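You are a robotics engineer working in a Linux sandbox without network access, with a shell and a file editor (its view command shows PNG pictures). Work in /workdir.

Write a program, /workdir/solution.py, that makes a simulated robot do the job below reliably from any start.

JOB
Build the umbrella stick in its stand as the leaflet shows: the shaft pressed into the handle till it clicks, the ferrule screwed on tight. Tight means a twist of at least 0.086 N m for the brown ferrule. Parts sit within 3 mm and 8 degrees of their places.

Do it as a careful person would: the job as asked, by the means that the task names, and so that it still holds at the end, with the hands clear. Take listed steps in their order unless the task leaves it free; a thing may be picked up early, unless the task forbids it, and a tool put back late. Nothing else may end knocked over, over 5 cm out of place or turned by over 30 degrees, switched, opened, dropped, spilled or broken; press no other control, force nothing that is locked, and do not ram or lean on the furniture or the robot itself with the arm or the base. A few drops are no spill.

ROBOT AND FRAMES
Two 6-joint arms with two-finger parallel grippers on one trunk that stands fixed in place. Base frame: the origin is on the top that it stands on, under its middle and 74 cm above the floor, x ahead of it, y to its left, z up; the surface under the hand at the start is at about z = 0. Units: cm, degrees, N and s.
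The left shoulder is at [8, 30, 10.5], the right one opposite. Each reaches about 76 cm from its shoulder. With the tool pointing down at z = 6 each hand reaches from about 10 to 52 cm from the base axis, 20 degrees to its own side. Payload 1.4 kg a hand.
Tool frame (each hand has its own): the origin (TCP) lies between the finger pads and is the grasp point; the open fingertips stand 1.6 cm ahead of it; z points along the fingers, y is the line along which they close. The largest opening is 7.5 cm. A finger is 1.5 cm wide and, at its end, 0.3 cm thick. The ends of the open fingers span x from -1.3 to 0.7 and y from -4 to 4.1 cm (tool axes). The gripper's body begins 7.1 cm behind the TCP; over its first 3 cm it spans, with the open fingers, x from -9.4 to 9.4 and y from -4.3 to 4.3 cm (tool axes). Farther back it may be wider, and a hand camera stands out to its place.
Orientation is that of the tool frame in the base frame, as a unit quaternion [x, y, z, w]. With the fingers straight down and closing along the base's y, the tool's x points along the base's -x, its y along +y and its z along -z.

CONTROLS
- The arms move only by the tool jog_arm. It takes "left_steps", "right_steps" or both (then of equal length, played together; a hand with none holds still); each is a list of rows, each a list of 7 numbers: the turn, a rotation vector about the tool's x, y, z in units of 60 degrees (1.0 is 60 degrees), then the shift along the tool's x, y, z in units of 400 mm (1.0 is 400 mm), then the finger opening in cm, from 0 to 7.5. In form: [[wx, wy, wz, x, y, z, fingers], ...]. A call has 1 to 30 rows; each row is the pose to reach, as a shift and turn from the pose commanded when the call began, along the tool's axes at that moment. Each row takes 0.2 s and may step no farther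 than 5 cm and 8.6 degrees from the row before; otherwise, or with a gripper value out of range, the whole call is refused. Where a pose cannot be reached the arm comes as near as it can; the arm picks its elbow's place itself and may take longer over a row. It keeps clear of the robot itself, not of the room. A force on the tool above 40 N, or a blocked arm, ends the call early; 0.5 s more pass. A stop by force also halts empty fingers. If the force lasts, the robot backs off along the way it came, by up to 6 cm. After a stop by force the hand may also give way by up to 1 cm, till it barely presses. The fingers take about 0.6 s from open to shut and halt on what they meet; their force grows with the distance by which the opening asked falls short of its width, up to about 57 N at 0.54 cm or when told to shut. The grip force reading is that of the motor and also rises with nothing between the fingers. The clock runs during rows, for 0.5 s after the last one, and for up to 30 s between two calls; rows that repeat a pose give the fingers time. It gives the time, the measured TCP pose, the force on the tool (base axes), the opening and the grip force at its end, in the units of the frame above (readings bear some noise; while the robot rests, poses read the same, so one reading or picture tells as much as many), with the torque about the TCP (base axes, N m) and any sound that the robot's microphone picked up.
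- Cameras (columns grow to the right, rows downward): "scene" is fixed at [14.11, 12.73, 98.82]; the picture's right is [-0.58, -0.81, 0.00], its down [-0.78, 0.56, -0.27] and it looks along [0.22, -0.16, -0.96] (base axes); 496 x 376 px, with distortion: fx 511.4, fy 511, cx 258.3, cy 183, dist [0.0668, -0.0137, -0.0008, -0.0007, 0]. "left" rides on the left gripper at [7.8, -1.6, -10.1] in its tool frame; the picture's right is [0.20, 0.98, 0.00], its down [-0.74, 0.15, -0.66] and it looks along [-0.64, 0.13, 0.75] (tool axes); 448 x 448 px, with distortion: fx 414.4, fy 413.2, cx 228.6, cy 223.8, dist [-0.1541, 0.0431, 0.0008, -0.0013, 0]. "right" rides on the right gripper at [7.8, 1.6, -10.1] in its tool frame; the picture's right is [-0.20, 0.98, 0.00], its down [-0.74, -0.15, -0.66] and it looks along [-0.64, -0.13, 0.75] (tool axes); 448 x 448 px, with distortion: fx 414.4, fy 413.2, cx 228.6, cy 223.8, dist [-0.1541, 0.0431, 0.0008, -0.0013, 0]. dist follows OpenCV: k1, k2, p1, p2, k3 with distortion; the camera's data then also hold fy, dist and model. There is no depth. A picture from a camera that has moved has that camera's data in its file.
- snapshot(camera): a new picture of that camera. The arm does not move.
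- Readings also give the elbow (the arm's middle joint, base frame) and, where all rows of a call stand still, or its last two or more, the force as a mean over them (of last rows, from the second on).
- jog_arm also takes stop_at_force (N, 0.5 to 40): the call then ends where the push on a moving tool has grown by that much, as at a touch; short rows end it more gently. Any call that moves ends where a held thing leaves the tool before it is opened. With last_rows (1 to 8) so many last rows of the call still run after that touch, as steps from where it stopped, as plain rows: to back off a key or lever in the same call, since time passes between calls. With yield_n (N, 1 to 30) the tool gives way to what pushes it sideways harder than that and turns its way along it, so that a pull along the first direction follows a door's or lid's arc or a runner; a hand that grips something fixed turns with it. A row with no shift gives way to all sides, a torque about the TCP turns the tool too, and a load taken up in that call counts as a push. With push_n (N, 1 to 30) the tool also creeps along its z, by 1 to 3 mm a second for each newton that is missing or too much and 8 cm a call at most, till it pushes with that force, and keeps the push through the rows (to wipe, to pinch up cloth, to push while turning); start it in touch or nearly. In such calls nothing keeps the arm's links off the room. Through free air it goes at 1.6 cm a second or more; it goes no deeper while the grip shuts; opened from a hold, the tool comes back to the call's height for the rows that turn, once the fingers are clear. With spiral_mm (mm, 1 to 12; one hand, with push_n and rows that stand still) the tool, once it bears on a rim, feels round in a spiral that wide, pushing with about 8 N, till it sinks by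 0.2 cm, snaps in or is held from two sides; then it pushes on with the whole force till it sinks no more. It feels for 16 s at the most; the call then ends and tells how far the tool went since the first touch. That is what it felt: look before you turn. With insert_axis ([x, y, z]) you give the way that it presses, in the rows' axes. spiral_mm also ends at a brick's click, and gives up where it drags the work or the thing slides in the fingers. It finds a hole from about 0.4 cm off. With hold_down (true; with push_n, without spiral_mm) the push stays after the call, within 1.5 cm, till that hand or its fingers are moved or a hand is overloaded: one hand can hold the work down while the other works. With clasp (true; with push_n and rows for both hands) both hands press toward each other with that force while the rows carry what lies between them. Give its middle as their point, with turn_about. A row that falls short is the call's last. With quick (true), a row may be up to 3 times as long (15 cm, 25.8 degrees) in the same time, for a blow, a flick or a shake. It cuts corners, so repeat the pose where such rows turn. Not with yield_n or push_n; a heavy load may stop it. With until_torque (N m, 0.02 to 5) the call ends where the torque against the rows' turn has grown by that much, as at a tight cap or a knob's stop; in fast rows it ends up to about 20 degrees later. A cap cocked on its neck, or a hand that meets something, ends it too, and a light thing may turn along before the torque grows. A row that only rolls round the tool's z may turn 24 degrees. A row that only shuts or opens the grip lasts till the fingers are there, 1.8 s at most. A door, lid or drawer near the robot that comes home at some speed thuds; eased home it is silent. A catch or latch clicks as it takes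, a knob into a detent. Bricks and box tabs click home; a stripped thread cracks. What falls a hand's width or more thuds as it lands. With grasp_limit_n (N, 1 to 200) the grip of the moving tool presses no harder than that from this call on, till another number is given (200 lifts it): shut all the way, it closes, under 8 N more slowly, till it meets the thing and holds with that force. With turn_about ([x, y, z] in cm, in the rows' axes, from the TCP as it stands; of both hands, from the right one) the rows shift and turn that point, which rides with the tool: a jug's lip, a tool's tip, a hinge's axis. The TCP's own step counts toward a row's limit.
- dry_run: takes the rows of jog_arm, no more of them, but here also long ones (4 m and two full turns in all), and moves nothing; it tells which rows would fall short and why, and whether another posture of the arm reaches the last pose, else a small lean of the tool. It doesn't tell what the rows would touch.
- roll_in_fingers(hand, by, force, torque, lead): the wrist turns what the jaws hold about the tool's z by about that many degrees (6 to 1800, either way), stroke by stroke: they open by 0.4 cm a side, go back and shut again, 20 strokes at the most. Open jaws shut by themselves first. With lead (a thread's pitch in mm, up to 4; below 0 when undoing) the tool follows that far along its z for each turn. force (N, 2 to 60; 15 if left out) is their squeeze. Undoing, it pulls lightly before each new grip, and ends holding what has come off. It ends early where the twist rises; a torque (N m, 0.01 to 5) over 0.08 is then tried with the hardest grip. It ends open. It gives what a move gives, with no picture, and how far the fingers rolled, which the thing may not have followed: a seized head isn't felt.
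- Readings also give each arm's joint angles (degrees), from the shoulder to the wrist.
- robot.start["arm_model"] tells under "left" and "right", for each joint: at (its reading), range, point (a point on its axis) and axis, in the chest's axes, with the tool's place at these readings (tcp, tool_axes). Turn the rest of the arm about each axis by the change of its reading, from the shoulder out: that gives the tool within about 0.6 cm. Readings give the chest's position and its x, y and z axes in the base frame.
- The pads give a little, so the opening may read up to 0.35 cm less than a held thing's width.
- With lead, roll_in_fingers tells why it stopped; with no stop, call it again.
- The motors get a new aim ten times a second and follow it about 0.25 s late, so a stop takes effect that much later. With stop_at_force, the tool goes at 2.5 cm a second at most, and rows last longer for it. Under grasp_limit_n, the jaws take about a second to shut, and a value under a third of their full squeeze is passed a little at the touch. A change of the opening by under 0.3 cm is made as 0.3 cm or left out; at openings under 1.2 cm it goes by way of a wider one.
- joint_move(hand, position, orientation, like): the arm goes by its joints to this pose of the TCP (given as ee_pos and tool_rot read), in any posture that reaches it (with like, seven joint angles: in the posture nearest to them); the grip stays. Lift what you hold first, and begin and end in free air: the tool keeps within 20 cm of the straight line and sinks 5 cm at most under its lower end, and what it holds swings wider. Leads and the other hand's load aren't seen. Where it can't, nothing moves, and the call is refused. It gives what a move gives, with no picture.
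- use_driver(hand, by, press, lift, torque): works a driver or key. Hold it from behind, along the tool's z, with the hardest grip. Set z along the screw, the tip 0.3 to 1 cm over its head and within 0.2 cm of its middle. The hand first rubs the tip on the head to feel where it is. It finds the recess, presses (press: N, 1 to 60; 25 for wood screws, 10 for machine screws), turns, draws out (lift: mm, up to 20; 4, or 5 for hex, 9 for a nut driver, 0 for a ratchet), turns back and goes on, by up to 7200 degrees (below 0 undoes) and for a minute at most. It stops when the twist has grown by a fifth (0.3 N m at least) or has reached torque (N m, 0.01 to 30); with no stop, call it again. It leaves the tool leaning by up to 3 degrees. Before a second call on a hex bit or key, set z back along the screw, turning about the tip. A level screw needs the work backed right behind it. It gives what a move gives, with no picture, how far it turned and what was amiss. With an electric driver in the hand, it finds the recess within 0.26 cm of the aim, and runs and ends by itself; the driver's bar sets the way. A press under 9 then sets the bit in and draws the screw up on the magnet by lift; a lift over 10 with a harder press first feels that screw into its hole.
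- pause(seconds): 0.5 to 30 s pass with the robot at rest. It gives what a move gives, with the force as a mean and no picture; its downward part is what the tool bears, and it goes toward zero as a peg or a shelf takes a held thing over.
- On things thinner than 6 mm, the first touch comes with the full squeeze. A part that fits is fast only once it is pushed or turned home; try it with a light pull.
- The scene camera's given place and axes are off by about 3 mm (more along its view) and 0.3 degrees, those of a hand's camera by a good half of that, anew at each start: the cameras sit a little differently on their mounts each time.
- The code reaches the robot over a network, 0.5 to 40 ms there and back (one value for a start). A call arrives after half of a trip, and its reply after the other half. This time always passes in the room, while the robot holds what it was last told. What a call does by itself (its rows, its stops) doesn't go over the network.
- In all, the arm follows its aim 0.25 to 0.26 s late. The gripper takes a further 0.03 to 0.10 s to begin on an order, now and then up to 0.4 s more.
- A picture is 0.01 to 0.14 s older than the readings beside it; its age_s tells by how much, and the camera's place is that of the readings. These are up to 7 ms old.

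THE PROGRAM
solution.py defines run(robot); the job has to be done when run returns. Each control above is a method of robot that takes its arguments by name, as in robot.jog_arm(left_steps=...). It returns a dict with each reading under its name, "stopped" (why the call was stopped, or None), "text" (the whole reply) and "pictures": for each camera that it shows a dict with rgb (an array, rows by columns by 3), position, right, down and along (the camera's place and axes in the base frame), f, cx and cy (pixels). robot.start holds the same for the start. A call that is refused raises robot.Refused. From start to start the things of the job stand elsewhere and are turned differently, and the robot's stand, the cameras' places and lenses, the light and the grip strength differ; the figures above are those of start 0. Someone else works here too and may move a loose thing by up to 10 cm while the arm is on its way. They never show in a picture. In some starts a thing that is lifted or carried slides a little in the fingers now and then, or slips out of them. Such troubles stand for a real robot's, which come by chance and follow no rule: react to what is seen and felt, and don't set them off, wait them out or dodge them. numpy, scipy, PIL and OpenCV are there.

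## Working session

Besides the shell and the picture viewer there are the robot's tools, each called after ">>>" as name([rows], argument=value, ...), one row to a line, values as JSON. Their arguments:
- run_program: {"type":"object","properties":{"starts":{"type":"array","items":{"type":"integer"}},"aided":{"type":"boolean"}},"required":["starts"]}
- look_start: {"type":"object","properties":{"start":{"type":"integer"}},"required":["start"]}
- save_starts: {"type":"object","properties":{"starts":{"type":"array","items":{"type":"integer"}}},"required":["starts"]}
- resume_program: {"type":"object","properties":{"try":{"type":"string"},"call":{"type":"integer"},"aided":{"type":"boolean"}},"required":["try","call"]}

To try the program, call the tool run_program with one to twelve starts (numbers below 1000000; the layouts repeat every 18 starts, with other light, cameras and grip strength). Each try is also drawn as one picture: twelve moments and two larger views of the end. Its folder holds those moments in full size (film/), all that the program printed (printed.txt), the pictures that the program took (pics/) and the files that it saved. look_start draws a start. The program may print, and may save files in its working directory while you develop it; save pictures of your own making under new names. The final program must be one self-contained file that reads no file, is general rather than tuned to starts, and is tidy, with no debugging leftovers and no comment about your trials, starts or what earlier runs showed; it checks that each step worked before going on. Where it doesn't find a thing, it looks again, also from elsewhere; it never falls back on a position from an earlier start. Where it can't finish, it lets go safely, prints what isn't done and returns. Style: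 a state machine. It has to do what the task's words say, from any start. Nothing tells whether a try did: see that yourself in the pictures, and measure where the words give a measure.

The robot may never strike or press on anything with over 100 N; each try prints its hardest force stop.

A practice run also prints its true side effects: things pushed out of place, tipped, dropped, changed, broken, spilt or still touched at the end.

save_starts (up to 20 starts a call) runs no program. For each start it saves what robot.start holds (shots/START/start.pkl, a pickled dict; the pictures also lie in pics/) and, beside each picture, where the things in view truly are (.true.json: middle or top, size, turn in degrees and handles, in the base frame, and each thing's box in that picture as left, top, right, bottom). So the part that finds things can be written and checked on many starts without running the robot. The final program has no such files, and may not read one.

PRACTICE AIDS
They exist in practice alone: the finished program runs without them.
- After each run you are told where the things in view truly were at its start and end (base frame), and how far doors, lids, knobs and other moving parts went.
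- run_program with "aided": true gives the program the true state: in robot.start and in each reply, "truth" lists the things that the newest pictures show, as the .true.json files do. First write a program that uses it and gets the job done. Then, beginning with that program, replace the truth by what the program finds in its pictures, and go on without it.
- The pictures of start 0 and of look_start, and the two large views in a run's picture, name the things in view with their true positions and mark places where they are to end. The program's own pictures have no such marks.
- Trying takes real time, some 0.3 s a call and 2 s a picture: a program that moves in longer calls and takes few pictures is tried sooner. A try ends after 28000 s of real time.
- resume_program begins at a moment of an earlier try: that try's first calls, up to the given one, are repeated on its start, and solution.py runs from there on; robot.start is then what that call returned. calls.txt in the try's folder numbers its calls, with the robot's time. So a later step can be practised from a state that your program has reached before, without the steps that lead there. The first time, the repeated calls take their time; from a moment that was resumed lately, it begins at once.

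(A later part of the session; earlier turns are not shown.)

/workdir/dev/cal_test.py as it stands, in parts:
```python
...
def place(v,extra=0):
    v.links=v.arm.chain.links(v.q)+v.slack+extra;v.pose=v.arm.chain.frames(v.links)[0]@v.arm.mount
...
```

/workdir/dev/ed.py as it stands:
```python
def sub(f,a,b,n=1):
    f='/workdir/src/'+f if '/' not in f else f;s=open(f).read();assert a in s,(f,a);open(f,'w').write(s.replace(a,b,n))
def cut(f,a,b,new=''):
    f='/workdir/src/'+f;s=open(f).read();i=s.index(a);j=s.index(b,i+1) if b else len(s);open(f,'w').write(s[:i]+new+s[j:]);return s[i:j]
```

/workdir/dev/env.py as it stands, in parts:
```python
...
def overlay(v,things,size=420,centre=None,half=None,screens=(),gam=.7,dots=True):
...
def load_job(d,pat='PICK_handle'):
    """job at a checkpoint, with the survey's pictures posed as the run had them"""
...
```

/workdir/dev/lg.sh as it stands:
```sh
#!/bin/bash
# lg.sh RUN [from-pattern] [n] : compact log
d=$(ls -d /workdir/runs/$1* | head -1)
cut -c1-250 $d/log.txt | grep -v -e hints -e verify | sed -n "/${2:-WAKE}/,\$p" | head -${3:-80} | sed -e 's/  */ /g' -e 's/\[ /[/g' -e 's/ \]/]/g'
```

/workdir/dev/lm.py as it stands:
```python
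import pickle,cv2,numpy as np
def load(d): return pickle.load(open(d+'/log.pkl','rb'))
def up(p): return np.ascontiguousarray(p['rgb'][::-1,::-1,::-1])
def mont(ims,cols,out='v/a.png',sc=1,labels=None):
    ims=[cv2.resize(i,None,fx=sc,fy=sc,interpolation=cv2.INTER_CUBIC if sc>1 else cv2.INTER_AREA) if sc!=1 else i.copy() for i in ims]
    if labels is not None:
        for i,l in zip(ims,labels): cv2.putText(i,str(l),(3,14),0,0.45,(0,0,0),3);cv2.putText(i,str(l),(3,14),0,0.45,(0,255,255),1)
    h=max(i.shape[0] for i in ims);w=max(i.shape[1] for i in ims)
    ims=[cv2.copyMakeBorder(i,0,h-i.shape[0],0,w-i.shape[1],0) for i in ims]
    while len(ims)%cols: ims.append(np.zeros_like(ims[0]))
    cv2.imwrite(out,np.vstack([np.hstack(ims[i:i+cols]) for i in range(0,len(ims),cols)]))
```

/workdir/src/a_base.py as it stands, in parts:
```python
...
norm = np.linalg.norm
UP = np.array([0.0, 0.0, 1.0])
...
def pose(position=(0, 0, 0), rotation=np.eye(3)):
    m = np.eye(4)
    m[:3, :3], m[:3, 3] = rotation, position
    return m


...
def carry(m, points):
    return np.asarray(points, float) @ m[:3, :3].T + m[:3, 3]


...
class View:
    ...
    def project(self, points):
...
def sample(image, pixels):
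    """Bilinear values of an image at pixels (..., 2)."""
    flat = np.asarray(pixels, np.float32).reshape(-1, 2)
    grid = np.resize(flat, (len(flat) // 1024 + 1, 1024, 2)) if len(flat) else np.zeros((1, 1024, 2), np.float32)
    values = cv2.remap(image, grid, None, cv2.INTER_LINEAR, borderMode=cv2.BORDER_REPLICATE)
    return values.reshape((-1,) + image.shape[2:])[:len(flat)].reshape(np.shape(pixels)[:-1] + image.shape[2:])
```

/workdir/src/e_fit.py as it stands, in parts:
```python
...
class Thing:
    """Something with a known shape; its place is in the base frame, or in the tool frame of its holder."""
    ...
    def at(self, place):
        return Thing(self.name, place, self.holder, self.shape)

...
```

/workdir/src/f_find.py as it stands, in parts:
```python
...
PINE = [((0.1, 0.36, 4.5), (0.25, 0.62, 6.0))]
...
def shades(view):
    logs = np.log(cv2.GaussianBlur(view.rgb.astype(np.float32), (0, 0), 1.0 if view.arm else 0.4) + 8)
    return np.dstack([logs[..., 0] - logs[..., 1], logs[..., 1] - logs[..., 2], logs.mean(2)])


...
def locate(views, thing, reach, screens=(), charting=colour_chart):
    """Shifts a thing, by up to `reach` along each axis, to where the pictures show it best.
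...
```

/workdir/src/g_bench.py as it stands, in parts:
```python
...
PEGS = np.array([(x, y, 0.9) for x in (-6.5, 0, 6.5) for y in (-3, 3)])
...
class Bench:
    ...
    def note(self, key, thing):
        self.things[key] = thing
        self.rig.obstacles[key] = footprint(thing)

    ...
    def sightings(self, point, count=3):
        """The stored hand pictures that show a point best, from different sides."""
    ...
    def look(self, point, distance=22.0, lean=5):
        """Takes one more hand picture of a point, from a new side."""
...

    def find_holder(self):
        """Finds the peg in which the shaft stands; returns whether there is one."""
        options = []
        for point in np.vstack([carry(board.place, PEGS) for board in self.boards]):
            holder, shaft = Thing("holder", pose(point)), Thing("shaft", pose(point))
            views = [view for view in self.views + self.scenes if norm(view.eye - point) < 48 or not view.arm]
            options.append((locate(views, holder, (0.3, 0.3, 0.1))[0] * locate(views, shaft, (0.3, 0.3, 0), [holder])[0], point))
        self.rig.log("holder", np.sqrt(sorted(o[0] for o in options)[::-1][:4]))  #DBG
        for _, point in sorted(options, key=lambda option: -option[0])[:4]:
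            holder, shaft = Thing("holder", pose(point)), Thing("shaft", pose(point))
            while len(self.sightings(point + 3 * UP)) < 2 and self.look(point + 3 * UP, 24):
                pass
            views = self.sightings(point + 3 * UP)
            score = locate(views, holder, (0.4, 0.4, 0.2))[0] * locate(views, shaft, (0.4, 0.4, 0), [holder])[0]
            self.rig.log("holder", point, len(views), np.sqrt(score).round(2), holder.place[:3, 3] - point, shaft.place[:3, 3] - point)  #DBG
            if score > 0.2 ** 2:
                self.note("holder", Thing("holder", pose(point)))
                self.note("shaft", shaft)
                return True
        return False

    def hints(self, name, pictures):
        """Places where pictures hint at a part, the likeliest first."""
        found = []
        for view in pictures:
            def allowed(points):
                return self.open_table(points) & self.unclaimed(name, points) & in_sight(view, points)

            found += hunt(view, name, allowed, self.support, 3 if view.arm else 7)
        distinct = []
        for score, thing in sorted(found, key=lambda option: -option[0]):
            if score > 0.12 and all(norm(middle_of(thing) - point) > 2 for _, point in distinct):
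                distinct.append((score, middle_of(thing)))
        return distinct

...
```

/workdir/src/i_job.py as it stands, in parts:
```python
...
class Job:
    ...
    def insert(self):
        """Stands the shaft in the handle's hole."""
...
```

```bash
cd /workdir; cat src/f_find.py; for d in runs/01[78]* runs/02[2678]*; do grep -m2 "holder" $d/log.txt | sed -e 's/^\[[^]]*\] holder//' -e 's/  */ /g' | tr '\n' ' ' | awk '{printf "%s %s|", $1,$2}'; done; echo
```

```text
# -------------------------------------------------------------------------------- finding things

# A shade is (log red/green, log green/blue, log brightness); a colour is a list of ranges of shades.
TABLE = np.array([0.29, 0.33, 4.62])
GREY = [((-0.08, -0.06, 4.3), (0.15, 0.19, 6.0))]
BLACK = [((-0.1, -0.1, 2.0), (0.18, 0.19, 4.5)), ((0.1, 0.05, 2.0), (0.35, 0.34, 3.7))]
PINE = [((0.1, 0.36, 4.5), (0.25, 0.62, 6.0))]
COLOURS = {"stand": [((-0.08, -0.06, 4.5), (0.12, 0.14, 6.0))], "board": PINE, "holder": PINE,
           "handle": [((-0.8, -0.8, 3.0), (-0.15, -0.18, 5.4))], "shaft": [((-0.1, -0.1, 2.0), (0.4, 0.6, 6.0))],
           "cup": [((0.12, 0.75, 3.3), (0.42, 2.5, 5.4))], "spring": GREY, "runner": BLACK, "sleeve": GREY, "notch": BLACK,
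           "washer": [((-0.8, 0.15, 3.2), (-0.12, 0.7, 5.2))], "rosette": [((0.7, -0.1, 3.3), (1.6, 0.4, 5.3))],
           "table": [((0.22, 0.2, 3.6), (0.42, 0.44, 4.85))], "cap": GREY, "ferrule": [((0.45, 0.38, 3.0), (0.75, 0.85, 4.7))],
           "fingers": [((-0.1, -0.1, 2.0), (0.35, 0.34, 4.7))]}
CONTRASTS = {"stand": (-3.5, -3.5, 0.5), "board": (-7.0, 7.0, 2.3)}      # from the table's shade to a plate's
SURE = 0.6
VIEW_DOUBT = np.repeat([0.06, 0.1], 3)
WORK_AREA = np.array([[-2.0, -38.0], [60.0, 44.0]])


@functools.lru_cache(6)
def shades(view):
    logs = np.log(cv2.GaussianBlur(view.rgb.astype(np.float32), (0, 0), 1.0 if view.arm else 0.4) + 8)
    return np.dstack([logs[..., 0] - logs[..., 1], logs[..., 1] - logs[..., 2], logs.mean(2)])


def table_tint(views):
    """A camera's colour cast, from the wood of the table."""
    grid = np.mgrid[8:48, -22:25, 0:1].reshape(3, -1).T
    wood = np.vstack([sample(shades(view), view.project(grid[in_sight(view, grid)])) for view in views])
    wood = wood[wood[:, 0] > np.percentile(wood[:, 0], 40)]
    return np.clip(np.median(wood, 0) - TABLE, [-0.12, -0.12, -0.3], [0.12, 0.12, 0.3])


@functools.lru_cache(8)
def layers(view, name):
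    """A picture's shades, and as a fourth layer how well each pixel has a thing's colour, from 0 to 1."""
    image = shades(view) - view.tint.astype(np.float32)
    beyond = [np.sum((np.maximum(np.maximum(low - image, image - high), 0) / np.float32([0.06, 0.07, 0.25])) ** 2, 2)
              for low, high in np.float32(COLOURS[name])]
    return np.dstack([image, 1 / (1 + np.min(beyond, 0)) ** 2])


def looks(view, thing):
    """The layers by which a thing is known; a spring in the fingers goes by its ribs."""
    if thing.name == "spring" and thing.holder:
        return ribbing(view, thing)[..., None] * np.float32([0.25, 0, 0, 1])
    return layers(view, thing.name)


def all_round(edges, normals):
    """The mean of some edges' strengths (..., n), lessened where one side of the outline has none."""
    sides = np.maximum(normals @ circle(1, 0, 6)[:, :2].T - 0.3, 0)
    return np.sqrt(edges.mean(-1) * np.exp(np.log((edges @ sides + 0.4) / (sides.sum(0) + 1)).mean(-1)))


def colour_chart(view, thing, reach, screens):
    """How well a thing's outline and colour fit a picture at shifts of up to `reach` pixels, and the chart's step."""
    place, step = thing.seen_at(view), np.clip(reach / 14, 0.6, 2.2)
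    eye = carry(inverse(place), view.eye)
    size = thing.shape.radius * view.focal[0] / norm(eye - thing.shape.middle)
    points, pixels, normals, rim = contour(view, thing, screens, np.clip(size / 7, 1.0, 8.0))
    skin = carry(place, thing.shape.skin(eye, 30))
    skin = view.project(skin[in_sight(view, skin, screens)])
    if rim.sum() < 8 or len(skin) < 4:
        return None
    gap = 2.2 if view.arm else 1.3
    beside = carry(inverse(place) @ view.pose, 300 * view.rays(pixels + gap * normals))
    outer = np.flatnonzero(rim & ~blocked(eye, beside, thing.shape.quads))
    outer = outer[::len(outer) // 120 + 1]
    if len(outer) < 8:
        return None
    image, line = looks(view, thing), np.arange(-int(reach / step) - 1, int(reach / step) + 2) * step
    shifts = np.stack(np.meshgrid(line, line), -1)[:, :, None]
    inner, out = (sample(image, shifts + (pixels + way * gap * normals)[outer]) for way in (-1, 1))
    contrast = np.sum(((inner - out)[..., :3] / np.float32((0.1, 0.12, 0.3))) ** 2, -1)
    edges = contrast / (contrast + 1) * (0.25 + 0.75 * inner[..., 3])
    if thing.name != "shaft":
        edges *= 1 - 0.4 * out[..., 3]
    filling = np.sqrt(sample(image, shifts + skin)[..., 3].mean(-1))
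    return all_round(edges, normals[outer]) * filling * (1 - np.exp(-len(outer) / 8)), step


@functools.lru_cache(4)
def edge_layers(view):
    """How clearly an edge runs through each pixel, for each of twelve directions across it."""
    dx, dy, grain = gradients(view)
    xx, xy, yy = (np.einsum("ijk,ijk->ij", a, b) for a, b in ((dx, dx), (dx, dy), (dy, dy)))
    ways = np.float32(circle(1, 0, 24)[:12, :2])
    across, found = [np.sqrt(abs(c * c * xx + 2 * c * s * xy + s * s * yy)) for c, s in ways], []
    for k, way in enumerate(np.round(1.2 * ways).astype(int)):
        clean = np.maximum(across[k] - 0.8 * across[k - 6] - np.float32(grain), 0)
        clean *= across[k] >= np.maximum(np.roll(across[k], way, (1, 0)), np.roll(across[k], -way, (1, 0)))
        found.append(cv2.GaussianBlur(cv2.dilate(clean / (clean + np.float32(4 * grain)), None), (0, 0), 0.7))
    return np.array(found)


def edge_chart(view, thing, reach, screens):
    """How well a thing's edges lie on a picture's at shifts of up to `reach` pixels, and the chart's step."""
    _, pixels, normals, _ = contour(view, thing, screens, 4.0)
    if len(pixels) < 10:
        return None
    edges, size = edge_layers(view), (2 * int(reach) + 3,) * 2
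    ways = np.round(deg(np.arctan2(normals[:, 1], normals[:, 0])) / 15).astype(int) % 12
    patches = [cv2.getRectSubPix(edges[way], size, tuple(pixel)) for way, pixel in zip(ways, pixels)]
    return all_round(np.dstack(patches), normals), 1.0


def locate(views, thing, reach, screens=(), charting=colour_chart):
    """Shifts a thing, by up to `reach` along each axis, to where the pictures show it best.

    Returns its score there, from 0 to 1, and the views that had it in sight.
    """
    pitch, most = (0.04, 22) if charting is edge_chart else (0.06, 14 if min(reach) else 24)
    counts = [0 if r == 0 else int(np.clip(r / pitch, 3, most)) for r in reach]
    grid = np.stack(np.meshgrid(*[np.linspace(-1, 1, 2 * n + 1) for n in counts]), -1).reshape(-1, 3)
    scores, used = np.zeros(len(grid)), []
    for view in views:
        middle = carry(thing.seen_at(view), thing.shape.middle)
        if (middle - view.eye) @ view.pose[:3, 2] < 5:
            continue
        shifts = view.project(middle + grid * reach @ thing.frame(view)[:3, :3].T) - view.project(middle)
        chart, step = charting(view, thing, abs(shifts).max(), screens) or (None, None)
        if chart is not None:
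            scores += sample(chart.astype(np.float32), shifts / step + len(chart) // 2)
            used.append(view)
    if not used:
        return 0.0, used
    best = np.argmax(scores * (1 - 0.06 * np.sum((grid * np.sign(reach)) ** 2, 1)))
    thing.place = moved(thing.place, grid[best] * reach)
    return scores[best] / len(used), used


def align(view, hand):
    """Shifts a watching camera so that it shows the fingers of the other hand where they are."""
    tool, opening = view.tools[hand], view.openings.pop(hand)
    fingers = Thing("fingers", tool, shape=Shape(*finger_lofts(opening, 0.0, FINGER[2:])))
    if locate([view], fingers, (0.9, 0.9, 0.9))[0] > 0.25:
        locate([view], fingers, (0.16, 0.16, 0.16), charting=edge_chart)
        view.correct(np.r_[(tool - fingers.place)[:3, 3], 0, 0, 0])
    view.openings[hand] = opening


def find_foot(views, rod, screens):
    """Slides a rod along its axis to where its two sides end in the pictures. Returns whether that was far."""
    levels, evidence = np.arange(70, -90, -1) * 0.05, 0
    for view in views:
        axis = carry(rod.seen_at(view), np.outer(levels, UP))
        side = rod.shape.radius * unit(np.cross(axis[0] - axis[1], view.eye - axis))
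        pixels = view.project([axis + side, axis - side])
        edges = sample(edge_layers(view)[round(heading(pixels[0, 0] - pixels[1, 0]) / 15) % 12], pixels)
        evidence += in_sight(view, axis, screens) * (edges.min(0) - 0.25)
    gains = np.cumsum(evidence) - evidence[levels >= 0].sum()
    if gains.max() > 3:
        rod.place = rod.place @ pose(UP * levels[gains.argmax()])
    return gains.max() > 3


def track(views, held, target, reach):
    """Finds a held part, which may have slid or turned in the fingers, and its target in two hands' pictures."""
    align(views[1], held.holder.hand)
    locate(views, target, (reach, reach, 0.3), [held], edge_chart)
    charting, options = colour_chart if held.name == "spring" else edge_chart, []
    slides, step = [(1.1, 0, 0.06), (1.0, 0, 0.3), (0.92, 0, 1.0)], np.clip(30 / held.shape.height, 2.5, 7.5)
    for weight, tilt, span in slides + [(0.88, count * step, 1.0) for count in (-1, 1, -2, 2, -3, 3)]:
        if tilt and (held.name == "spring" or max(option[0] for option in options) > SURE + 0.05):
            break
        option = held.at(moved(held.place, rotation=spin(1, tilt), about=np.zeros(3)))
        score = locate(views, option, (span, min(span, 0.12), span), [target], charting)[0]
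        if span > 0.3:
            score = locate(views, option, (0.3, 0.12, 0.3), [target], charting)[0]
        options.append((weight * score, tilt, option.place))
    _, tilt, held.place = max(options, key=lambda option: option[0])
    turning = 3.0 if tilt else 0.3 if held.name == "spring" else 1.0
    doubts = {held: [0.12, 0.05, 0.12, 0.5, turning, 1.0], target: [0.15, 0.15, 0.1, 0.4, 0.4, 1.0], views[1]: 2 * VIEW_DOUBT}
    for _ in range(3):
        fit(views, doubts, spreads=(2.0, 1.4, 1.0, 0.8))
        if held.name != "shaft" or not find_foot(views, held, [target]):
            break
    return np.array([o[0] for o in options])  #DBG


def is_tall(name):
    return SHAPES[name].height > 1.5 * SHAPES[name].radius


def tilt_of(thing):
    return angle_between(thing.place[:3, 2], UP)


def middle_of(thing):
    return carry(thing.place, thing.shape.middle)


def postures(name):
    """Turns in which a part may be met, each with how likely it is."""
    tall, turns = is_tall(name), [(spin(2, yaw), 1.0) for yaw in (range(0, 90, 22) if name == "handle" else [0])]
    return turns + [(spin(2, yaw) @ spin(1, 90 if tall else 48), 0.9) for yaw in range(0, 360, 20 if tall else 30)]


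def resting(name, view, pixel, rotation, support):
    """A thing with its middle at a pixel and its lowest point on whatever supports it there."""
    shape, level = SHAPES[name], 0.6
    rise = -((shape.points - shape.middle) @ rotation[2]).min()
    for _ in range(2):
        level = support(name, view.on_level([pixel], level + rise)[0])
    return Thing(name, pose(view.on_level([pixel], level + rise)[0] - rotation @ shape.middle, rotation))


def blobs(view, name, allowed, count):
    """Pixels in the middle of patches that have a thing's colour and size, the clearest first."""
    shape, ((x0, y0), (x1, y1)) = SHAPES[name], WORK_AREA
    grid = np.mgrid[x0:x1:0.2, y0:y1:0.2, 0:1].transpose(1, 2, 3, 0)[:, :, 0] + UP * (0.5 + shape.height / 2)
    pixels = view.project(grid)
    chart, size = sample(layers(view, name), pixels)[..., 3] * view.inside(pixels), 3 * shape.radius
    core = cv2.GaussianBlur(chart, (0, 0), size)
    around = [np.roll(core, step, (0, 1)) for step in np.round(circle(3.2 * size, 0, 8)[:, :2]).astype(int)]
    strength = core - (np.sort(around, 0)[-2] if size < 8 else 0)
    peaks = np.argwhere((strength == cv2.dilate(strength, np.ones((int(size) * 4 + 1,) * 2))) & (strength > 0.01))
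    peaks = peaks[allowed(grid[tuple(peaks.T)]) & view.inside(pixels[tuple(peaks.T)])] if len(peaks) else peaks
    return [pixels[i, j] for i, j in sorted(peaks, key=lambda peak: -strength[tuple(peak)])[:count]]


def spill(view, thing):
    """The share of a brightly coloured thing's surroundings that has its colour as well."""
    if thing.name not in ("handle", "cup", "washer", "rosette"):
        return 0.0
    pixels, ways = view.project(carry(thing.place, thing.shape.points)), circle(1, 0, 24)[:, :2]
    centre, gap = pixels.mean(0), 0.5 * view.focal[0] / norm(middle_of(thing) - view.eye) + 1
    return sample(layers(view, thing.name), centre + ways * (((pixels - centre) @ ways.T).max(0) + gap)[:, None])[:, 3].mean()


def hunt(view, name, allowed, support, count):
    """The places in a picture that look most like a thing, best first, with their scores."""
    found, reach = [], 0.5 + 0.25 * SHAPES[name].radius
    for pixel in blobs(view, name, allowed, count):
        options = [(resting(name, view, pixel, rotation, support), weight) for rotation, weight in postures(name)]
        options = [(weight * locate([view], thing, (reach, reach, 0))[0], thing) for thing, weight in options]
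        score, thing = max(options, key=lambda option: option[0])
        found.append((score * (1 - spill(view, thing)) ** 2, thing))
    return sorted(found, key=lambda option: -option[0])


def find_plate(views, name, allowed):
    """How clearly a plain rectangular plate stands out from the table on all four sides, and the plate where it does so best."""
    pitch, middle, gap = 0.25, np.array([30.0, 0.0, 0.7]), 3
    line = np.arange(-170, 171) * pitch
    cells = np.stack(np.meshgrid(line, line, 0.0), -1)[:, :, 0]
    size, coarse, charts = cells.shape[:2], cells[::4, ::4].reshape(-1, 3) + middle, []

    def spread_out(flags):
        return cv2.resize(np.float32(flags).reshape(cells[::4, ::4].shape[:2]), size)

    for view in views:
        shade, seen = sample(shades(view), view.project(cells + middle)), spread_out(in_sight(view, coarse))
        gaudy = np.any(abs(shade - (0.2, 0.35, 0))[..., :2] > (0.4, 0.55), -1)
        charts.append(np.float32(np.dstack([shade @ CONTRASTS[name], seen, gaudy * seen])))
    free, options = spread_out(allowed(coarse)), []
    halves = np.round(SHAPES[name].points[:, :2].max(0) / pitch).astype(int)
    for yaw in range(0, 180, 3):
        matrix = cv2.getRotationMatrix2D((size[0] // 2,) * 2, yaw, 1.0)
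        score, *images = (cv2.warpAffine(chart, matrix, size) for chart in (free, *charts))
        inside = cv2.blur(sum(images), (2 * halves).tolist())
        score *= (1 - inside[..., 2] / (inside[..., 1] + 0.01)) ** 6
        for axis, way in itertools.product((0, 1), (1, -1)):
            sums = 0
            for image in images:
                inner, outer = (np.roll(image, -way * (halves[axis] + step), 1 - axis) for step in (-gap, gap))
                seen = inner[..., 1] * outer[..., 1]
                sums += np.dstack([np.clip(inner[..., 0] - outer[..., 0] - 0.3, 0, 1) * seen, seen])
            sums = cv2.blur(sums / np.maximum(sums[..., 1:], 1), np.where([axis, 1 - axis], 2 * halves - 1, 1).tolist())
            score *= (sums[..., 0] + 0.015) / (sums[..., 1] + 0.06)
        cell = np.unravel_index(score.argmax(), score.shape)
        options.append((score[cell] ** 0.25, Thing(name, pose((spin(2, yaw) @ cells[cell] + middle) * [1, 1, 0], spin(2, yaw)))))
    return max(options, key=lambda option: option[0])


def roughness(view, thing):
    """How much fine pattern a picture shows on the wall of a tube."""
    place, shape = thing.seen_at(view), thing.shape
    eye = carry(inverse(place), view.eye)
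    wall = np.vstack([circle(shape.radius, z) for z in np.linspace(0.2, 0.7, 8) * shape.height])
    wall = wall[unit(wall[:, :2]) @ unit(eye[:2]) > 0.6]
    grey = np.log(view.rgb.astype(np.float32).mean(2) + 30)
    detail = cv2.GaussianBlur(grey, (0, 0), 0.7) - cv2.GaussianBlur(grey, (0, 0), 1.6)
    return np.median(abs(sample(detail, view.project(carry(place, wall)))))


def examine(views, name, point, support, screens=()):
    """The pose in which a part that rests near a point best explains some pictures, and its score."""
    shape, options, results = SHAPES[name], [], []
    for rotation, weight in postures(name):
        if weight < 1 and max(option[0] for option in options) > SURE + 0.1:
            break
        rise = -((shape.points - shape.middle) @ rotation[2]).min()
        thing = Thing(name, pose([*point[:2], support(name, point) + rise + 0.1] - rotation @ shape.middle, rotation))
        options.append((weight * locate(views, thing, (1.4, 1.4, 0.35), screens)[0], weight, thing))
    cameras = {view: VIEW_DOUBT for view in views}
    for _, weight, thing in sorted(options, key=lambda option: -option[0])[:4]:
        tilt = 1e-3 if weight == 1 and is_tall(name) or name == "notch" else 12
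        found = fit(views, {thing: [0.3, 0.3, 0.15, tilt, tilt, 12], **cameras}, screens, keep=False)
        if tilt > 1 and tilt_of(thing) < (20 if is_tall(name) else 6):
            thing.place = moved(thing.place, rotation=swing(thing.place[:3, 2], UP), about=middle_of(thing))
        scores = [locate([view], thing.at(thing.place), (0.15, 0.15, 0.15), screens) for view in views]
        score = np.mean([score for score, used in scores if used] or 0)
        results.append((np.sqrt(weight) * score * (0.3 + np.mean([share for share, _ in found.values()])), score, thing))
    _, score, thing = max(results, key=lambda result: result[0])
    if name in ("spring", "sleeve"):
        ribbed = np.clip(np.mean([roughness(view, thing) for view in views]) / 0.012 - 0.9, 0, 1)
        score *= 0.4 + 0.6 * (ribbed if name == "spring" else 1 - ribbed)
    return score * (1 - np.mean([spill(view, thing) for view in views])) ** 3, thing
[0.27 0.12|[0.3 0.16|[0.28 0.18|[0.34 0.12|[0.29 0.11|[0.28 0.12|[0.29 0.14|[0.3 0.15|[0.28 0.11|[0.29 0.13|[0.28 0.17|[0.3 0.13|[0.32 0.12|[0.14 0.12|[0.3 0.1|[0.31 0.1|[0.3 0.15|[0.3 0.12|[0.29 0.13|[0.3 0.14|[0.33 0.13|[0.3 0.13|[0.32 0.13|[0.3 0.1|[0.31 0.14|[0.29 0.13|[0.31 0.14|[0.29 0.12|[0.32 0.13|[0.29 0.14|[0.32 0.12|[0.28 0.13|[0.3 0.11|[0.29 0.14|[0.28 0.15|[0.29 0.12|[0.21 0.13|[0.28 0.12|[0.3 0.12|[0.28 0.15|[0.25 0.13|[0.31 0.11|[0.3 0.17|[0.31 0.13|[0.3 0.15|[0.27 0.17|[0.3 0.12|[0.28 0.12|[0.3 0.12|[0.34 0.13|[0.33 0.13|[0.34 0.13|[0.22 0.14|[0.16 0.13|[0.3 0.11|[0.26 0.1|[0.28 0.16|[0.27 0.14|[0.25 0.14|[0.25 0.1|[0.28 0.13|[0.31 0.17|
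```

```bash
cd /workdir; cat > dev/holder_test.py <<'E'
import sys;sys.path.insert(0,'/workdir/dev')
from env import *
from env import _U
def surveyed(run):
    """job and pictures as at the end of the first survey"""
    d=glob.glob(f'/workdir/runs/{run}*')[0];f=sorted(glob.glob(d+'/ck_*'))[1]
    job,s,V,X=load_job(run,os.path.basename(f)[3:-4]);T={t['name']:t for v in V if v.rec.get('truth') for t in v.rec['truth']} if 0 else {}
    for v in V:
        for t in v.rec.get('truth') or []: T.setdefault(t['name'],t)
    return job,T
if __name__=='__main__':
  ims=[]
  for run in sys.argv[1:]:
    job,T=surveyed(run);b=job.bench;c=np.array(T['short shaft']['centre'])
    P=np.vstack([carry(board.place, PEGS) for board in b.boards]);point=P[norm((P-c)[:,:2],axis=1).argmin()]
    views=b.sightings(point+3*UP)[:2]+b.scenes[:1]
    for v in views:
        holder, shaft = Thing("holder", pose(point)), Thing("shaft", pose(point))
        print(run,v.hand,[round(float(locate([v],t.at(t.place),(.3,.3,z),sc,ch)[0]),2) for t,z,sc in((holder,.1,[]),(shaft,0,[holder])) for ch in(colour_chart,edge_chart)],v.tint, sample(shades(v),v.project(point+2*UP))-v.tint)
        ims.append(overlay(v,[holder,shaft],300,point+4*UP,70 if not v.hand else 130,dots=False))
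  mont(ims,3)
E
OMP_NUM_THREADS=1 python dev/holder_test.py 028_start319 028_start320 028_start321
```

```text
028_start319 left [0.04, 0.72, 0.66, 0.66] [ 0.02  0.08 -0.  ] [0.25 0.35 3.97]
028_start319 right [0.09, 0.68, 0.45, 0.67] [-0.01  0.05 -0.  ] [0.3  0.38 4.21]
028_start319 None [0.13, 0.52, 0.57, 0.69] [ 0.05  0.05 -0.14] [0.2  0.32 4.64]
028_start320 left [0.02, 0.42, 0.68, 0.6] [-0.02  0.09 -0.  ] [0.17 0.22 4.48]
028_start320 left [0.05, 0.62, 0.5, 0.55] [-0.02  0.09 -0.  ] [0.22 0.3  4.23]
028_start320 None [0.04, 0.48, 0.47, 0.62] [-0.03  0.06  0.  ] [0.16 0.28 4.41]
028_start321 left [0.14, 0.71, 0.55, 0.66] [-0.04 -0.   -0.  ] [0.29 0.42 4.23]
028_start321 left [0.14, 0.65, 0.42, 0.62] [-0.04 -0.   -0.  ] [0.31 0.44 4.37]
028_start321 None [0.19, 0.59, 0.49, 0.58] [-0.02 -0.03 -0.  ] [0.23 0.36 4.9 ]
```

View /workdir/v/a.png

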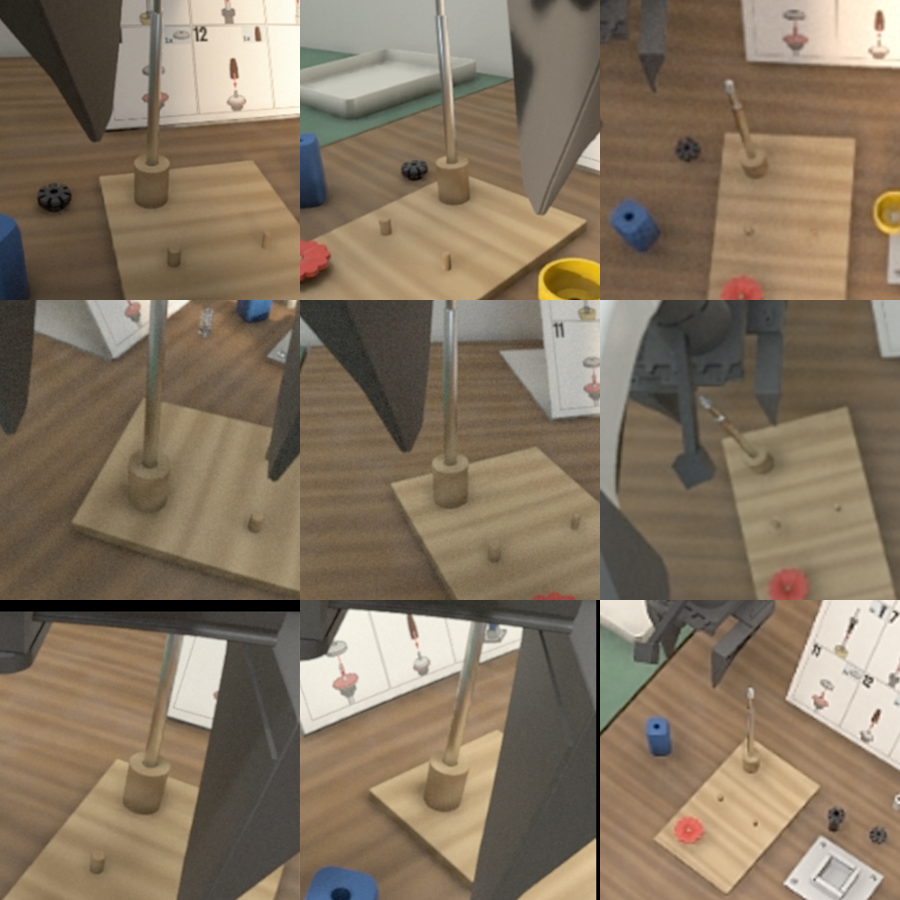

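```bash
cd /workdir; cat > /tmp/t3.py <<'E'
import sys;sys.path.insert(0,'/workdir/dev')
from holder_test import *
from multiprocessing import Pool
def one(run):
  try:
    job,T=surveyed(run);b=job.bench;c=np.array(T['short shaft']['centre']);out=[]
    for point in np.vstack([carry(board.place, PEGS) for board in b.boards]):
        row=[norm((point-c)[:2])<3.2]
        for views in([view for view in b.views + b.scenes if norm(view.eye - point) < 48 or not view.arm],b.sightings(point+3*UP)):
            holder, shaft = Thing("holder", pose(point)), Thing("shaft", pose(point))
            row+=[locate(views,holder,(.3,.3,.1),(),edge_chart)[0],locate(views,shaft.at(shaft.place),(.3,.3,0),[holder])[0],locate(views,shaft,(.3,.3,0),[holder],edge_chart)[0]]
        out.append(row)
    return run,np.array(out)
  except Exception as e: return run,None
if __name__=='__main__':
    runs=[os.path.basename(d) for p in('022','026','027','028') for d in sorted(glob.glob(f'/workdir/runs/{p}*'))]
    R=[r for r in Pool(2).map(one,runs) if r[1] is not None and r[1][:,0].sum()==1];pickle.dump(R,open('/tmp/holder.pkl','wb'));print(len(R))
    for k in(1,4):
      for label,f in (('he*sc',lambda a:np.sqrt(a[:,k]*a[:,k+1])),('he*se',lambda a:np.sqrt(a[:,k]*a[:,k+2])),('all',lambda a:np.prod(a[:,k:k+3],1)**(1/3)),('sc',lambda a:a[:,k+1]),('se',lambda a:a[:,k+2])):
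        t=np.array([f(a)[a[:,0]>0][0] for _,a in R]);n=np.array([f(a)[a[:,0]==0].max() for _,a in R])
        print(k,label,np.percentile(t,[0,5,50]),np.percentile(n,[50,95,100]),np.sort(t/n)[:3])
E
time OMP_NUM_THREADS=1 python /tmp/t3.py | head -30
```

```text
45
1 he*sc [0.37 0.47 0.55] [0.26 0.32 0.33] [1.51 1.56 1.62]
1 he*se [0.4 0.5 0.6] [0.27 0.33 0.39] [1.45 1.48 1.79]
1 all [0.39 0.49 0.57] [0.23 0.3  0.33] [1.61 1.68 1.82]
1 sc [0.36 0.45 0.5 ] [0.21 0.25 0.28] [1.61 1.81 1.89]
1 se [0.44 0.52 0.6 ] [0.22 0.28 0.36] [1.49 1.98 2.02]
4 he*sc [0.39 0.52 0.59] [0.22 0.26 0.3 ] [1.58 2.02 2.05]
4 he*se [0.45 0.56 0.65] [0.23 0.27 0.3 ] [1.69 2.2  2.31]
4 all [0.42 0.55 0.61] [0.22 0.27 0.28] [1.64 2.03 2.06]
4 sc [0.38 0.43 0.54] [0.22 0.29 0.31] [1.29 1.52 1.53]
4 se [0.49 0.57 0.64] [0.23 0.38 0.39] [1.57 1.66 1.73]
real	3m54.834s
user	7m3.102s
sys	0m4.211s
```

```bash
cd /workdir; cat > /tmp/e.py <<'E'
import sys;sys.path.insert(0,'/workdir/dev')
from ed import *
cut('g_bench.py','    def find_holder(self):','    def hints(self','''    def find_holder(self):
        """Finds the peg in which the shaft stands; returns whether there is one."""
        def standing(point, views):
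            holder, shaft = Thing("holder", pose(point)), Thing("shaft", pose(point))
            scores = [locate(views, holder, (0.4, 0.4, 0.2), (), edge_chart)[0]]
            scores += [locate(views, shaft, (reach, reach, 0), [holder], charting)[0]
                       for reach, charting in ((0.4, colour_chart), (0.2, edge_chart))]
            return np.cbrt(np.prod(scores)), shaft

        pegs = np.vstack([carry(board.place, PEGS) for board in self.boards])
        hints = [standing(peg, [view for view in self.views if norm(view.eye - peg) < 48] + self.scenes)[0] for peg in pegs]
        self.rig.log("holder", np.sort(hints)[::-1][:4])  #DBG
        for peg in pegs[np.argsort(hints)[:-5:-1]]:
            while len(self.sightings(peg + 3 * UP)) < 2 and self.look(peg + 3 * UP, 24):
                pass
            score, shaft = standing(peg, self.sightings(peg + 3 * UP))
            self.rig.log("holder", peg, score.round(2), shaft.place[:3, 3] - peg)  #DBG
            if score > 0.34:
                self.note("holder", Thing("holder", pose(peg)))
                self.note("shaft", shaft)
                return True
        return False

''')
sub('f_find.py','''COLOURS = {"stand": [((-0.08, -0.06, 4.5), (0.12, 0.14, 6.0))], "board": PINE, "holder": PINE,
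           "handle"''','''COLOURS = {"handle"''')
sub('f_find.py','''PINE = [((0.1, 0.36, 4.5), (0.25, 0.62, 6.0))]
''','')
E
grep -n "colour_chart\|layers(\|locate(" src/*.py | grep -v "def " | cut -c1-170; python /tmp/e.py; cat dev/survey_stats.py
```

```text
src/d_calib.py:68:        locate(views, fixture, (3.5, 3.5, 1.5) if not seen else (2, 2, 1.5))
src/d_calib.py:69:        good = locate(views, fixture, (0.6, 0.6, 0.6))[1]
src/f_find.py:49:    return layers(view, thing.name)
src/f_find.py:104:    edges, size = edge_layers(view), (2 * int(reach) + 3,) * 2
src/f_find.py:139:    if locate([view], fingers, (0.9, 0.9, 0.9))[0] > 0.25:
src/f_find.py:140:        locate([view], fingers, (0.16, 0.16, 0.16), charting=edge_chart)
src/f_find.py:152:        edges = sample(edge_layers(view)[round(heading(pixels[0, 0] - pixels[1, 0]) / 15) % 12], pixels)
src/f_find.py:163:    locate(views, target, (reach, reach, 0.3), [held], edge_chart)
src/f_find.py:164:    charting, options = colour_chart if held.name == "spring" else edge_chart, []
src/f_find.py:170:        score = locate(views, option, (span, min(span, 0.12), span), [target], charting)[0]
src/f_find.py:172:            score = locate(views, option, (0.3, 0.12, 0.3), [target], charting)[0]
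src/f_find.py:216:    chart, size = sample(layers(view, name), pixels)[..., 3] * view.inside(pixels), 3 * shape.radius
src/f_find.py:231:    return sample(layers(view, thing.name), centre + ways * (((pixels - centre) @ ways.T).max(0) + gap)[:, None])[:, 3].mean()
src/f_find.py:239:        options = [(weight * locate([view], thing, (reach, reach, 0))[0], thing) for thing, weight in options]
src/f_find.py:298:        options.append((weight * locate(views, thing, (1.4, 1.4, 0.35), screens)[0], weight, thing))
src/f_find.py:305:        scores = [locate([view], thing.at(thing.place), (0.15, 0.15, 0.15), screens) for view in views]
src/g_bench.py:254:        scores = [locate(self.views, f.at(f.place), (0.2, 0.2, 0.2), charting=edge_chart)[0] for f in fixtures]
src/g_bench.py:273:            options.append((locate(views, holder, (0.3, 0.3, 0.1))[0] * locate(views, shaft, (0.3, 0.3, 0), [holder])[0], point))
src/g_bench.py:280:            score = locate(views, holder, (0.4, 0.4, 0.2))[0] * locate(views, shaft, (0.4, 0.4, 0), [holder])[0]
src/g_bench.py:328:                locate([view], seen, (0.6, 0.6, 0.6))
src/g_bench.py:375:            wood = sample(cv2.blur(layers(view, "table")[..., 3], (3, 3)), pixels)
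src/i_job.py:108:        score = [locate([view], thing, (span, span, span), screens)[0] for span in (reach, 0.25)][-1]
src/i_job.py:164:        rig.log("lifted", _record("lifted", [view], [held]), arm.opening, round(locate([view], held.at(held.place), (0.4, 0.2, 0.4))[0], 2), _truth(rig, 
src/i_job.py:478:            locate([view], stick, (0.8, 0.8, 0.3), [thing], edge_chart)
src/i_job.py:479:            edges, colour = (locate([view], thing.at(stick.place @ pose(UP * level)), (0.25,) * 3, [stick], charting)[0]
src/i_job.py:480:                             for charting in (edge_chart, colour_chart))
import glob,re,sys,collections,numpy as np
S=collections.defaultdict(list)
for f in sorted(sum((glob.glob(f'/workdir/runs/{p}*/log.txt') for p in sys.argv[1:]),[])):
    best=collections.defaultdict(float)
    for l in open(f):
        if '== NEXT' in l: break
        m=re.search(r'verify (\w+) \[.*?\] \d (\S+)',l)
        if m: best[m[1]]=max(best[m[1]],float(m[2]))
    for k,v in best.items(): S[k].append(v)
for k in S: print(k,np.sort(S[k])[:8],np.median(S[k]))
```

```bash
cd /workdir; cat > /tmp/e.py <<'E'
import sys;sys.path.insert(0,'/workdir/dev')
from ed import *
sub('f_find.py','''COLOURS = {"handle"''','''COLOURS = {"stand": [((-0.08, -0.06, 4.5), (0.12, 0.14, 6.0))], "board": [((0.1, 0.36, 4.5), (0.25, 0.62, 6.0))],
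           "handle"''')
E
python /tmp/e.py; cat src/d_calib.py; python dev/survey_stats.py 022 026 027 028
```

```text
# --------------------------------------------------------------------------- self-calibration

def match_views(views):
    """Pairs of rays that show the same spot, for each pair of views."""
    sift, found = cv2.SIFT_create(900, contrastThreshold=0.02, enable_precise_upscale=True), []
    for view in views:
        mask = np.full((view.height, view.width), 255, np.uint8)
        for quad in view.project(carry(view.tools[view.arm.hand], finger_quads(OPEN, 0.5)[:40])):
            cv2.fillConvexPoly(mask, quad.astype(np.int32), 0)
        mask[-view.height // 6:] = 0
        spots, marks = sift.detectAndCompute(cv2.cvtColor(view.rgb, cv2.COLOR_RGB2GRAY), mask)
        found.append((view.rays([spot.pt for spot in spots]), marks) if len(spots) > 20 else None)
    pairs = []
    for i, j in itertools.combinations(range(len(views)), 2):
        if found[i] is None or found[j] is None or norm(views[i].eye - views[j].eye) < 3:
            continue
        best = np.array([(a.queryIdx, a.trainIdx) for a, b in cv2.BFMatcher().knnMatch(found[i][1], found[j][1], k=2)
                         if a.distance < 0.7 * b.distance
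                         and norm(found[i][0][a.queryIdx] - found[j][0][a.trainIdx]) > 0.01])
        if len(best) >= 15:
            a, b = found[i][0][best[:, 0]], found[j][0][best[:, 1]]
            good = cv2.findEssentialMat(a[:, :2] / a[:, 2:], b[:, :2] / b[:, 2:], np.eye(3), cv2.RANSAC, 0.999, 0.0025)[1]
            if good is not None and good.sum() >= 12:
                pairs.append((i, j, a[good[:, 0] > 0], b[good[:, 0] > 0]))
    return pairs


def adjust_arms(arms, views, pairs):
    """Finds the joint offsets and camera mounts with which all matched rays meet. Returns the spots."""
    doubt = np.r_[np.tile(np.repeat([4.0, 0.17], 6), 2), np.tile(0.5 * PLAY + 0.01, len(views))]
    x = np.zeros(len(doubt))
    for step in range(16):
        for k, arm in enumerate(arms):
            own = x[12 * k:]
            arm.chain.offset, arm.mount = own[:6].copy(), moved(arm.nominal_mount, own[6:9], turn(own[9:12]))
        effects = np.zeros((len(views), 6, len(x)))
        for i, view in enumerate(views):
            k, jitter, chain = 12 * arms.index(view.arm), slice(24 + 6 * i, 30 + 6 * i), view.arm.chain
            links = chain.links(view.motors) + view.slack + x[jitter]
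            tool = chain.frames(links)[0]
            view.pose, view.tools[view.arm.hand] = tool @ view.arm.mount, tool
            effects[i, :, k:k + 6] = effects[i, :, jitter] = chain.twists(links, view.eye)
            effects[i, :3, k + 6:k + 9] = effects[i, 3:, k + 9:k + 12] = tool[:3, :3]
        normal, slope, spots = np.diag(doubt ** -2.0), x / doubt ** 2, []
        for i, j, a, b in pairs:
            a, b, base = a @ views[i].pose[:3, :3].T, b @ views[j].pose[:3, :3].T, views[j].eye - views[i].eye
            across, turn_a, turn_b = np.cross(a, b), np.cross(a, np.cross(b, base)), np.cross(b, np.cross(base, a))
            scale = views[i].focal[0] / np.sqrt((turn_a ** 2 + turn_b ** 2).sum(1))
            miss = across @ base * scale
            weight = 1 / (1 + (miss / max(0.5, 40 * 0.6 ** step)) ** 2)
            rows = np.c_[-across, rad(turn_a), across, rad(turn_b)] * scale[:, None]
            effect = np.vstack([effects[i], effects[j]])
            normal += effect.T @ (rows.T @ (rows * weight[:, None])) @ effect
            slope += effect.T @ (rows.T @ (miss * weight))
            depth = (np.cross(base, b) * across).sum(1) / (across ** 2).sum(1)
            spots.append((views[i].eye + a * depth[:, None])[(abs(miss) < 0.5) & (norm(across, axis=1) > 0.15)])
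        x -= np.linalg.solve(normal, slope)
    return np.vstack(spots)


def level_arms(arms, views, fixtures):
    """Tilts and lifts both arms' footing so that their cameras see the stand and the boards lie on the table."""
    seen, shift = [], np.zeros(3)
    for fixture in fixtures:
        expected, fixture.place = fixture.place[:3, 3], moved(fixture.place, shift)
        locate(views, fixture, (3.5, 3.5, 1.5) if not seen else (2, 2, 1.5))
        good = locate(views, fixture, (0.6, 0.6, 0.6))[1]
        shift = shift if seen else fixture.place[:3, 3] - expected
        if len(good) >= 2:
            fit(good, {fixture: [0.5, 0.5, 0.5, 1.5, 1.5, 3]}, spreads=(5, 4, 3, 2, 1.4, 1))
            seen.append(carry(fixture.place, oblong(*fixture.shape.points[:, :2].max(0), 0)))
    if not seen:
        raise Trouble("the hand cameras saw neither the stand nor a board")
    middle = np.vstack(seen).mean(0)
    normal = np.linalg.svd(np.vstack(seen) - middle)[2][2]
    change = moved(np.eye(4), -UP * middle[2], swing(normal * np.sign(normal[2]), UP), middle)
    for arm in arms:
        arm.chain.base, arm.chain.footing = carry(change, arm.chain.base), change[:3, :3] @ arm.chain.footing
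    for view in views:
        view.pose, view.tools = change @ view.pose, {hand: change @ tool for hand, tool in view.tools.items()}
    for fixture in fixtures:
        place = change @ fixture.place
        fixture.place = pose(place[:3, 3] * [1, 1, 0], spin(2, heading(place[:3, 0])))
    return change


def find_leaflet(spots, random):
    """The frame of the leaflet's face (z toward the robot, x to the right from just beyond its left edge), or None."""
    spots = spots[(spots[:, 2] > 3) & (spots[:, 0] > 42) & (spots[:, 0] < 80)]
    if len(spots) < 100:
        return None
    trios = spots[random.integers(len(spots), size=(150, 3))]
    normals = unit(np.cross(trios[:, 1] - trios[:, 0], trios[:, 2] - trios[:, 0]))
    near = (abs(spots @ normals.T - np.sum(trios[:, 0] * normals, 1)) < 0.4) & (norm(normals, axis=1) > 0.5)
    face = spots[near[:, near.sum(0).argmax()]]
    normal = np.linalg.svd(face - face.mean(0), full_matrices=False)[2][2]
    normal *= -np.sign(normal[0])
    level = unit(np.cross(UP, normal))
    left = np.percentile((face - face.mean(0)) @ level, 0.3) - 5
    return pose(face.mean(0) + level * left, np.c_[level, np.cross(normal, level), normal])
handle [0.44 0.52 0.53 0.53 0.54 0.54 0.55 0.56] 0.6
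rosette [0.55 0.61 0.76 0.83 0.83 0.83 0.84 0.84] 0.88
washer [0.49 0.51 0.73 0.77 0.78 0.79 0.81 0.81] 0.85
cup [0.7  0.71 0.71 0.73 0.73 0.73 0.75 0.78] 0.895
ferrule [0.34 0.46 0.49 0.52 0.53 0.53 0.57 0.58] 0.635
cap [0.51 0.54 0.57 0.57 0.58 0.58 0.59 0.59] 0.67
runner [0.48 0.56 0.58 0.59 0.6  0.62 0.62 0.62] 0.68
notch [0.52 0.52 0.6  0.6  0.6  0.61 0.61 0.61] 0.675
sleeve [0.44 0.5  0.5  0.62 0.62 0.63 0.65 0.69] 0.81
spring [0.55 0.56 0.65 0.65 0.65 0.69 0.69 0.69] 0.77
```

```bash
cd /workdir; bash dev/lg.sh 028_start317 "== PICK ferrule" 400 | grep -v -e "^\S* \S* stroke" -e settle | cut -c1-200 | head -50; echo; bash dev/lg.sh 028_start328 "== THREAD rosette" 40 | cut -c1-200 | head -24
```

```text
[564 814s] == PICK ferrule
[564 814s] grasp right True 3.3 lean 38 world 38 az 29 open 3.3 [41.15 -4.9 0.05]
[569 825s] glance 108 0.51 [-0.05 0.12 0.01] [0. -0. 0.28] <40.4 -4.5 1.9 t0 y33>
[571 827s] glance 109 0.45 [0. -0.02 -0.01] [-0. 0. 1.02] <40.4 -4.5 1.9 t0 y33>
[574 832s] gripped 1.55 10.3
[576 836s] lifted 110 1.55 0.26 <40.2 -4.4 6.4 t1 y33>
[576 836s] == THREAD ferrule
[580 845s] measure 111 [0.7 0.73 0.67] held [-0.12 -0.02 0.1] -1.0 target [0.16 0.01 -0.09] [0.2 -0.4] rel [0.1 0.13 23.46] tilt 1.1 <30.1 -0.4 25.3 t2 y63>
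[583 847s] measure 112 [0.88 0.8 0.74] held [-0. -0. -0.01] -0.4 target [-0.15 0.03 0.06] [0. -0.5] rel [0.23 -0.04 21.58] tilt 0.2 <30.3 -0.6 23.4 t1 y63>
[589 851s] measure 113 [0.86 0.78 0.72] held [0.01 -0. -0.01] -0.2 target [0.12 -0.06 0.] [0.2 -0.5] rel [-0.14 -0.01 21.62] tilt 0.3 <29.9 -0.6 23.5 t1 y63>
[592 852s] measure 114 [0.86 0.79 0.72] held [-0. 0. 0.] -0.2 target [0.01 -0.01 0.] [0.2 -0.4] rel [-0.09 -0.05 21.62] tilt 0.5 <30.0 -0.6 23.5 t1 y63>
[593 854s] sank 1.14 dq [0.01 1.86 -0.02 0.01 0.02 0.02] [-1. 0. 0.2]
[595 854s] measure 115 [0.84 0.77 0.71] held [0. 0. -0.01] -0.5 target [0.14 0.18 0.06] [0.7 0.2] rel [0.01 0. 20.41] tilt 0.1 <30.3 -0.3 22.3 t1 y63>
[595 854s] enter 0 depth 0.92 beside 0.01
[596 855s] == SCREW ferrule
[740 1168s] REPLY stopped in row 8 (right hand): the held thing left the tool; the commanded pose is now the measured one ['stopped in row 8 (right hand): the held thing left the tool; the commanded p
[741 1168s] TROUBLE a move ended early: stopped in row 8 (right hand): the held thing left the tool; the commanded pose is now the measured one 
[741 1168s] == RECOVER ferrule
[744 1174s] == CHECK ferrule
[746 1174s] on stand 20.03 [0. 0.51] 116 <30.0 -0.5 21.9 t0 y24> <30.0 -0.5 3.6 t0 y-179>
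[746 1174s] == REGRIP ferrule
[749 1181s] == SCREW ferrule
[876 1454s] twists [0. 0.1 0.07 0.12 0.18 0.27]
[881 1462s] turned back <30.1 -0.5 21.9 t0 y5> <30.1 -0.5 12.6 t0 y-89>
[883 1466s] == CHECK ferrule
[885 1466s] on stand 20.03 [0. 0.49] 117 <30.0 -0.5 21.9 t0 y5> <30.0 -0.5 3.6 t0 y-176>
[885 1466s] == NEXT ferrule
[885 1466s] == FINISH ferrule

[536 860s] == THREAD rosette
[540 868s] measure 88 [0.6 0.63 0.59 0.4 0.36 0.33 0.33 0.27 0.28] held [-0.11 0.01 -0.06] 0.0 target [-0.01 -0.1 0.17] [0.3 -0.3] rel [0.21 0.25 23.12] tilt 0.8 <35.2 4.7 23.3 t0 y-112>
[543 872s] measure 89 [0.71 0.65 0.62] held [0.04 0. -0.05] -0.1 target [-0.05 -0.04 0.05] [0.4 -0.2] rel [-0.08 0.12 21.65] tilt 0.6 <34.9 4.6 21.8 t1 y-112>
[543 872s] settle 0 2.8
[552 878s] measure 90 [0.71 0.66 0.61] held [-0. 0.01 0.] -0.0 target [0.02 -0.03 -0.05] [0.7 -0.3] rel [-0.08 -0.05 21.63] tilt 0.3 <34.9 4.4 21.8 t1 y-113>
[553 880s] sank 1.15 dq [0.05 1.54 0.15 -0.15 0.02 0.01] [-1.8 -1.1 0.]
[555 880s] measure 91 [0.73 0.67 0.63] held [-0.01 -0.01 0.02] 0.1 target [0.1 0.12 -0.02] [0.7 0.1] rel [0.06 0.07 20.47] tilt 1.6 <35.1 4.6 20.6 t2 y-113>
[555 880s] enter 0 depth 0.86 beside 0.09
[556 884s] lowered 19.89 for 19.72 [0.17 0.17]
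[558 889s] == CHECK rosette
[560 889s] on stand 18.92 [0.73 0.66] 92 <35.0 4.5 19.1 t0 y-113> <35.0 4.5 3.6 t0 y1>
[560 889s] == NEXT rosette
[560 889s] == PICK cap
[560 889s] grasp left True 7.5 lean 38 world 38 az -56 open 4.9 [27.56 -14.1 2.04]
[565 900s] glance 93 0.44 [0.03 0.1 -0.1] [0. 0. 0.57] <28.5 -13.5 2.3 t0 y-90>
[568 903s] glance 94 0.42 [0.04 0.03 0.01] [-0. -0. -0.18] <28.5 -13.5 2.3 t0 y-90>
[573 911s] gripped 3.09 11.1
[575 914s] lifted 95 3.09 0.31 <28.6 -13.5 6.4 t1 y-90>
[575 914s] == THREAD cap
[579 922s] measure 96 [0.65 0.65 0.59] held [-0.06 0.01 -0.04] 0.6 target [0. -0.02 0.05] [0.2 0.] rel [-0.01 -0.16 23.42] tilt 1.1 <35.0 4.3 23.8 t1 y-76>
[582 926s] measure 97 [0.74 0.67 0.62] held [0.02 -0. -0.04] -0.1 target [-0. 0.09 0.04] [0.4 -0.1] rel [0.06 -0.08 21.5] tilt 0.3 <35.1 4.4 21.9 t1 y-76>
[582 926s] settle 0 2.3
[590 932s] measure 98 [0.68 0.62 0.57] held [-0.02 -0. -0.] -1.8 target [0.12 0.01 -0.07] [0.2 -0.1] rel [-0.18 0.02 21.66] tilt 1.7 <34.8 4.5 22.0 t2 y-77>
[590 932s] settle 0 1.5
```

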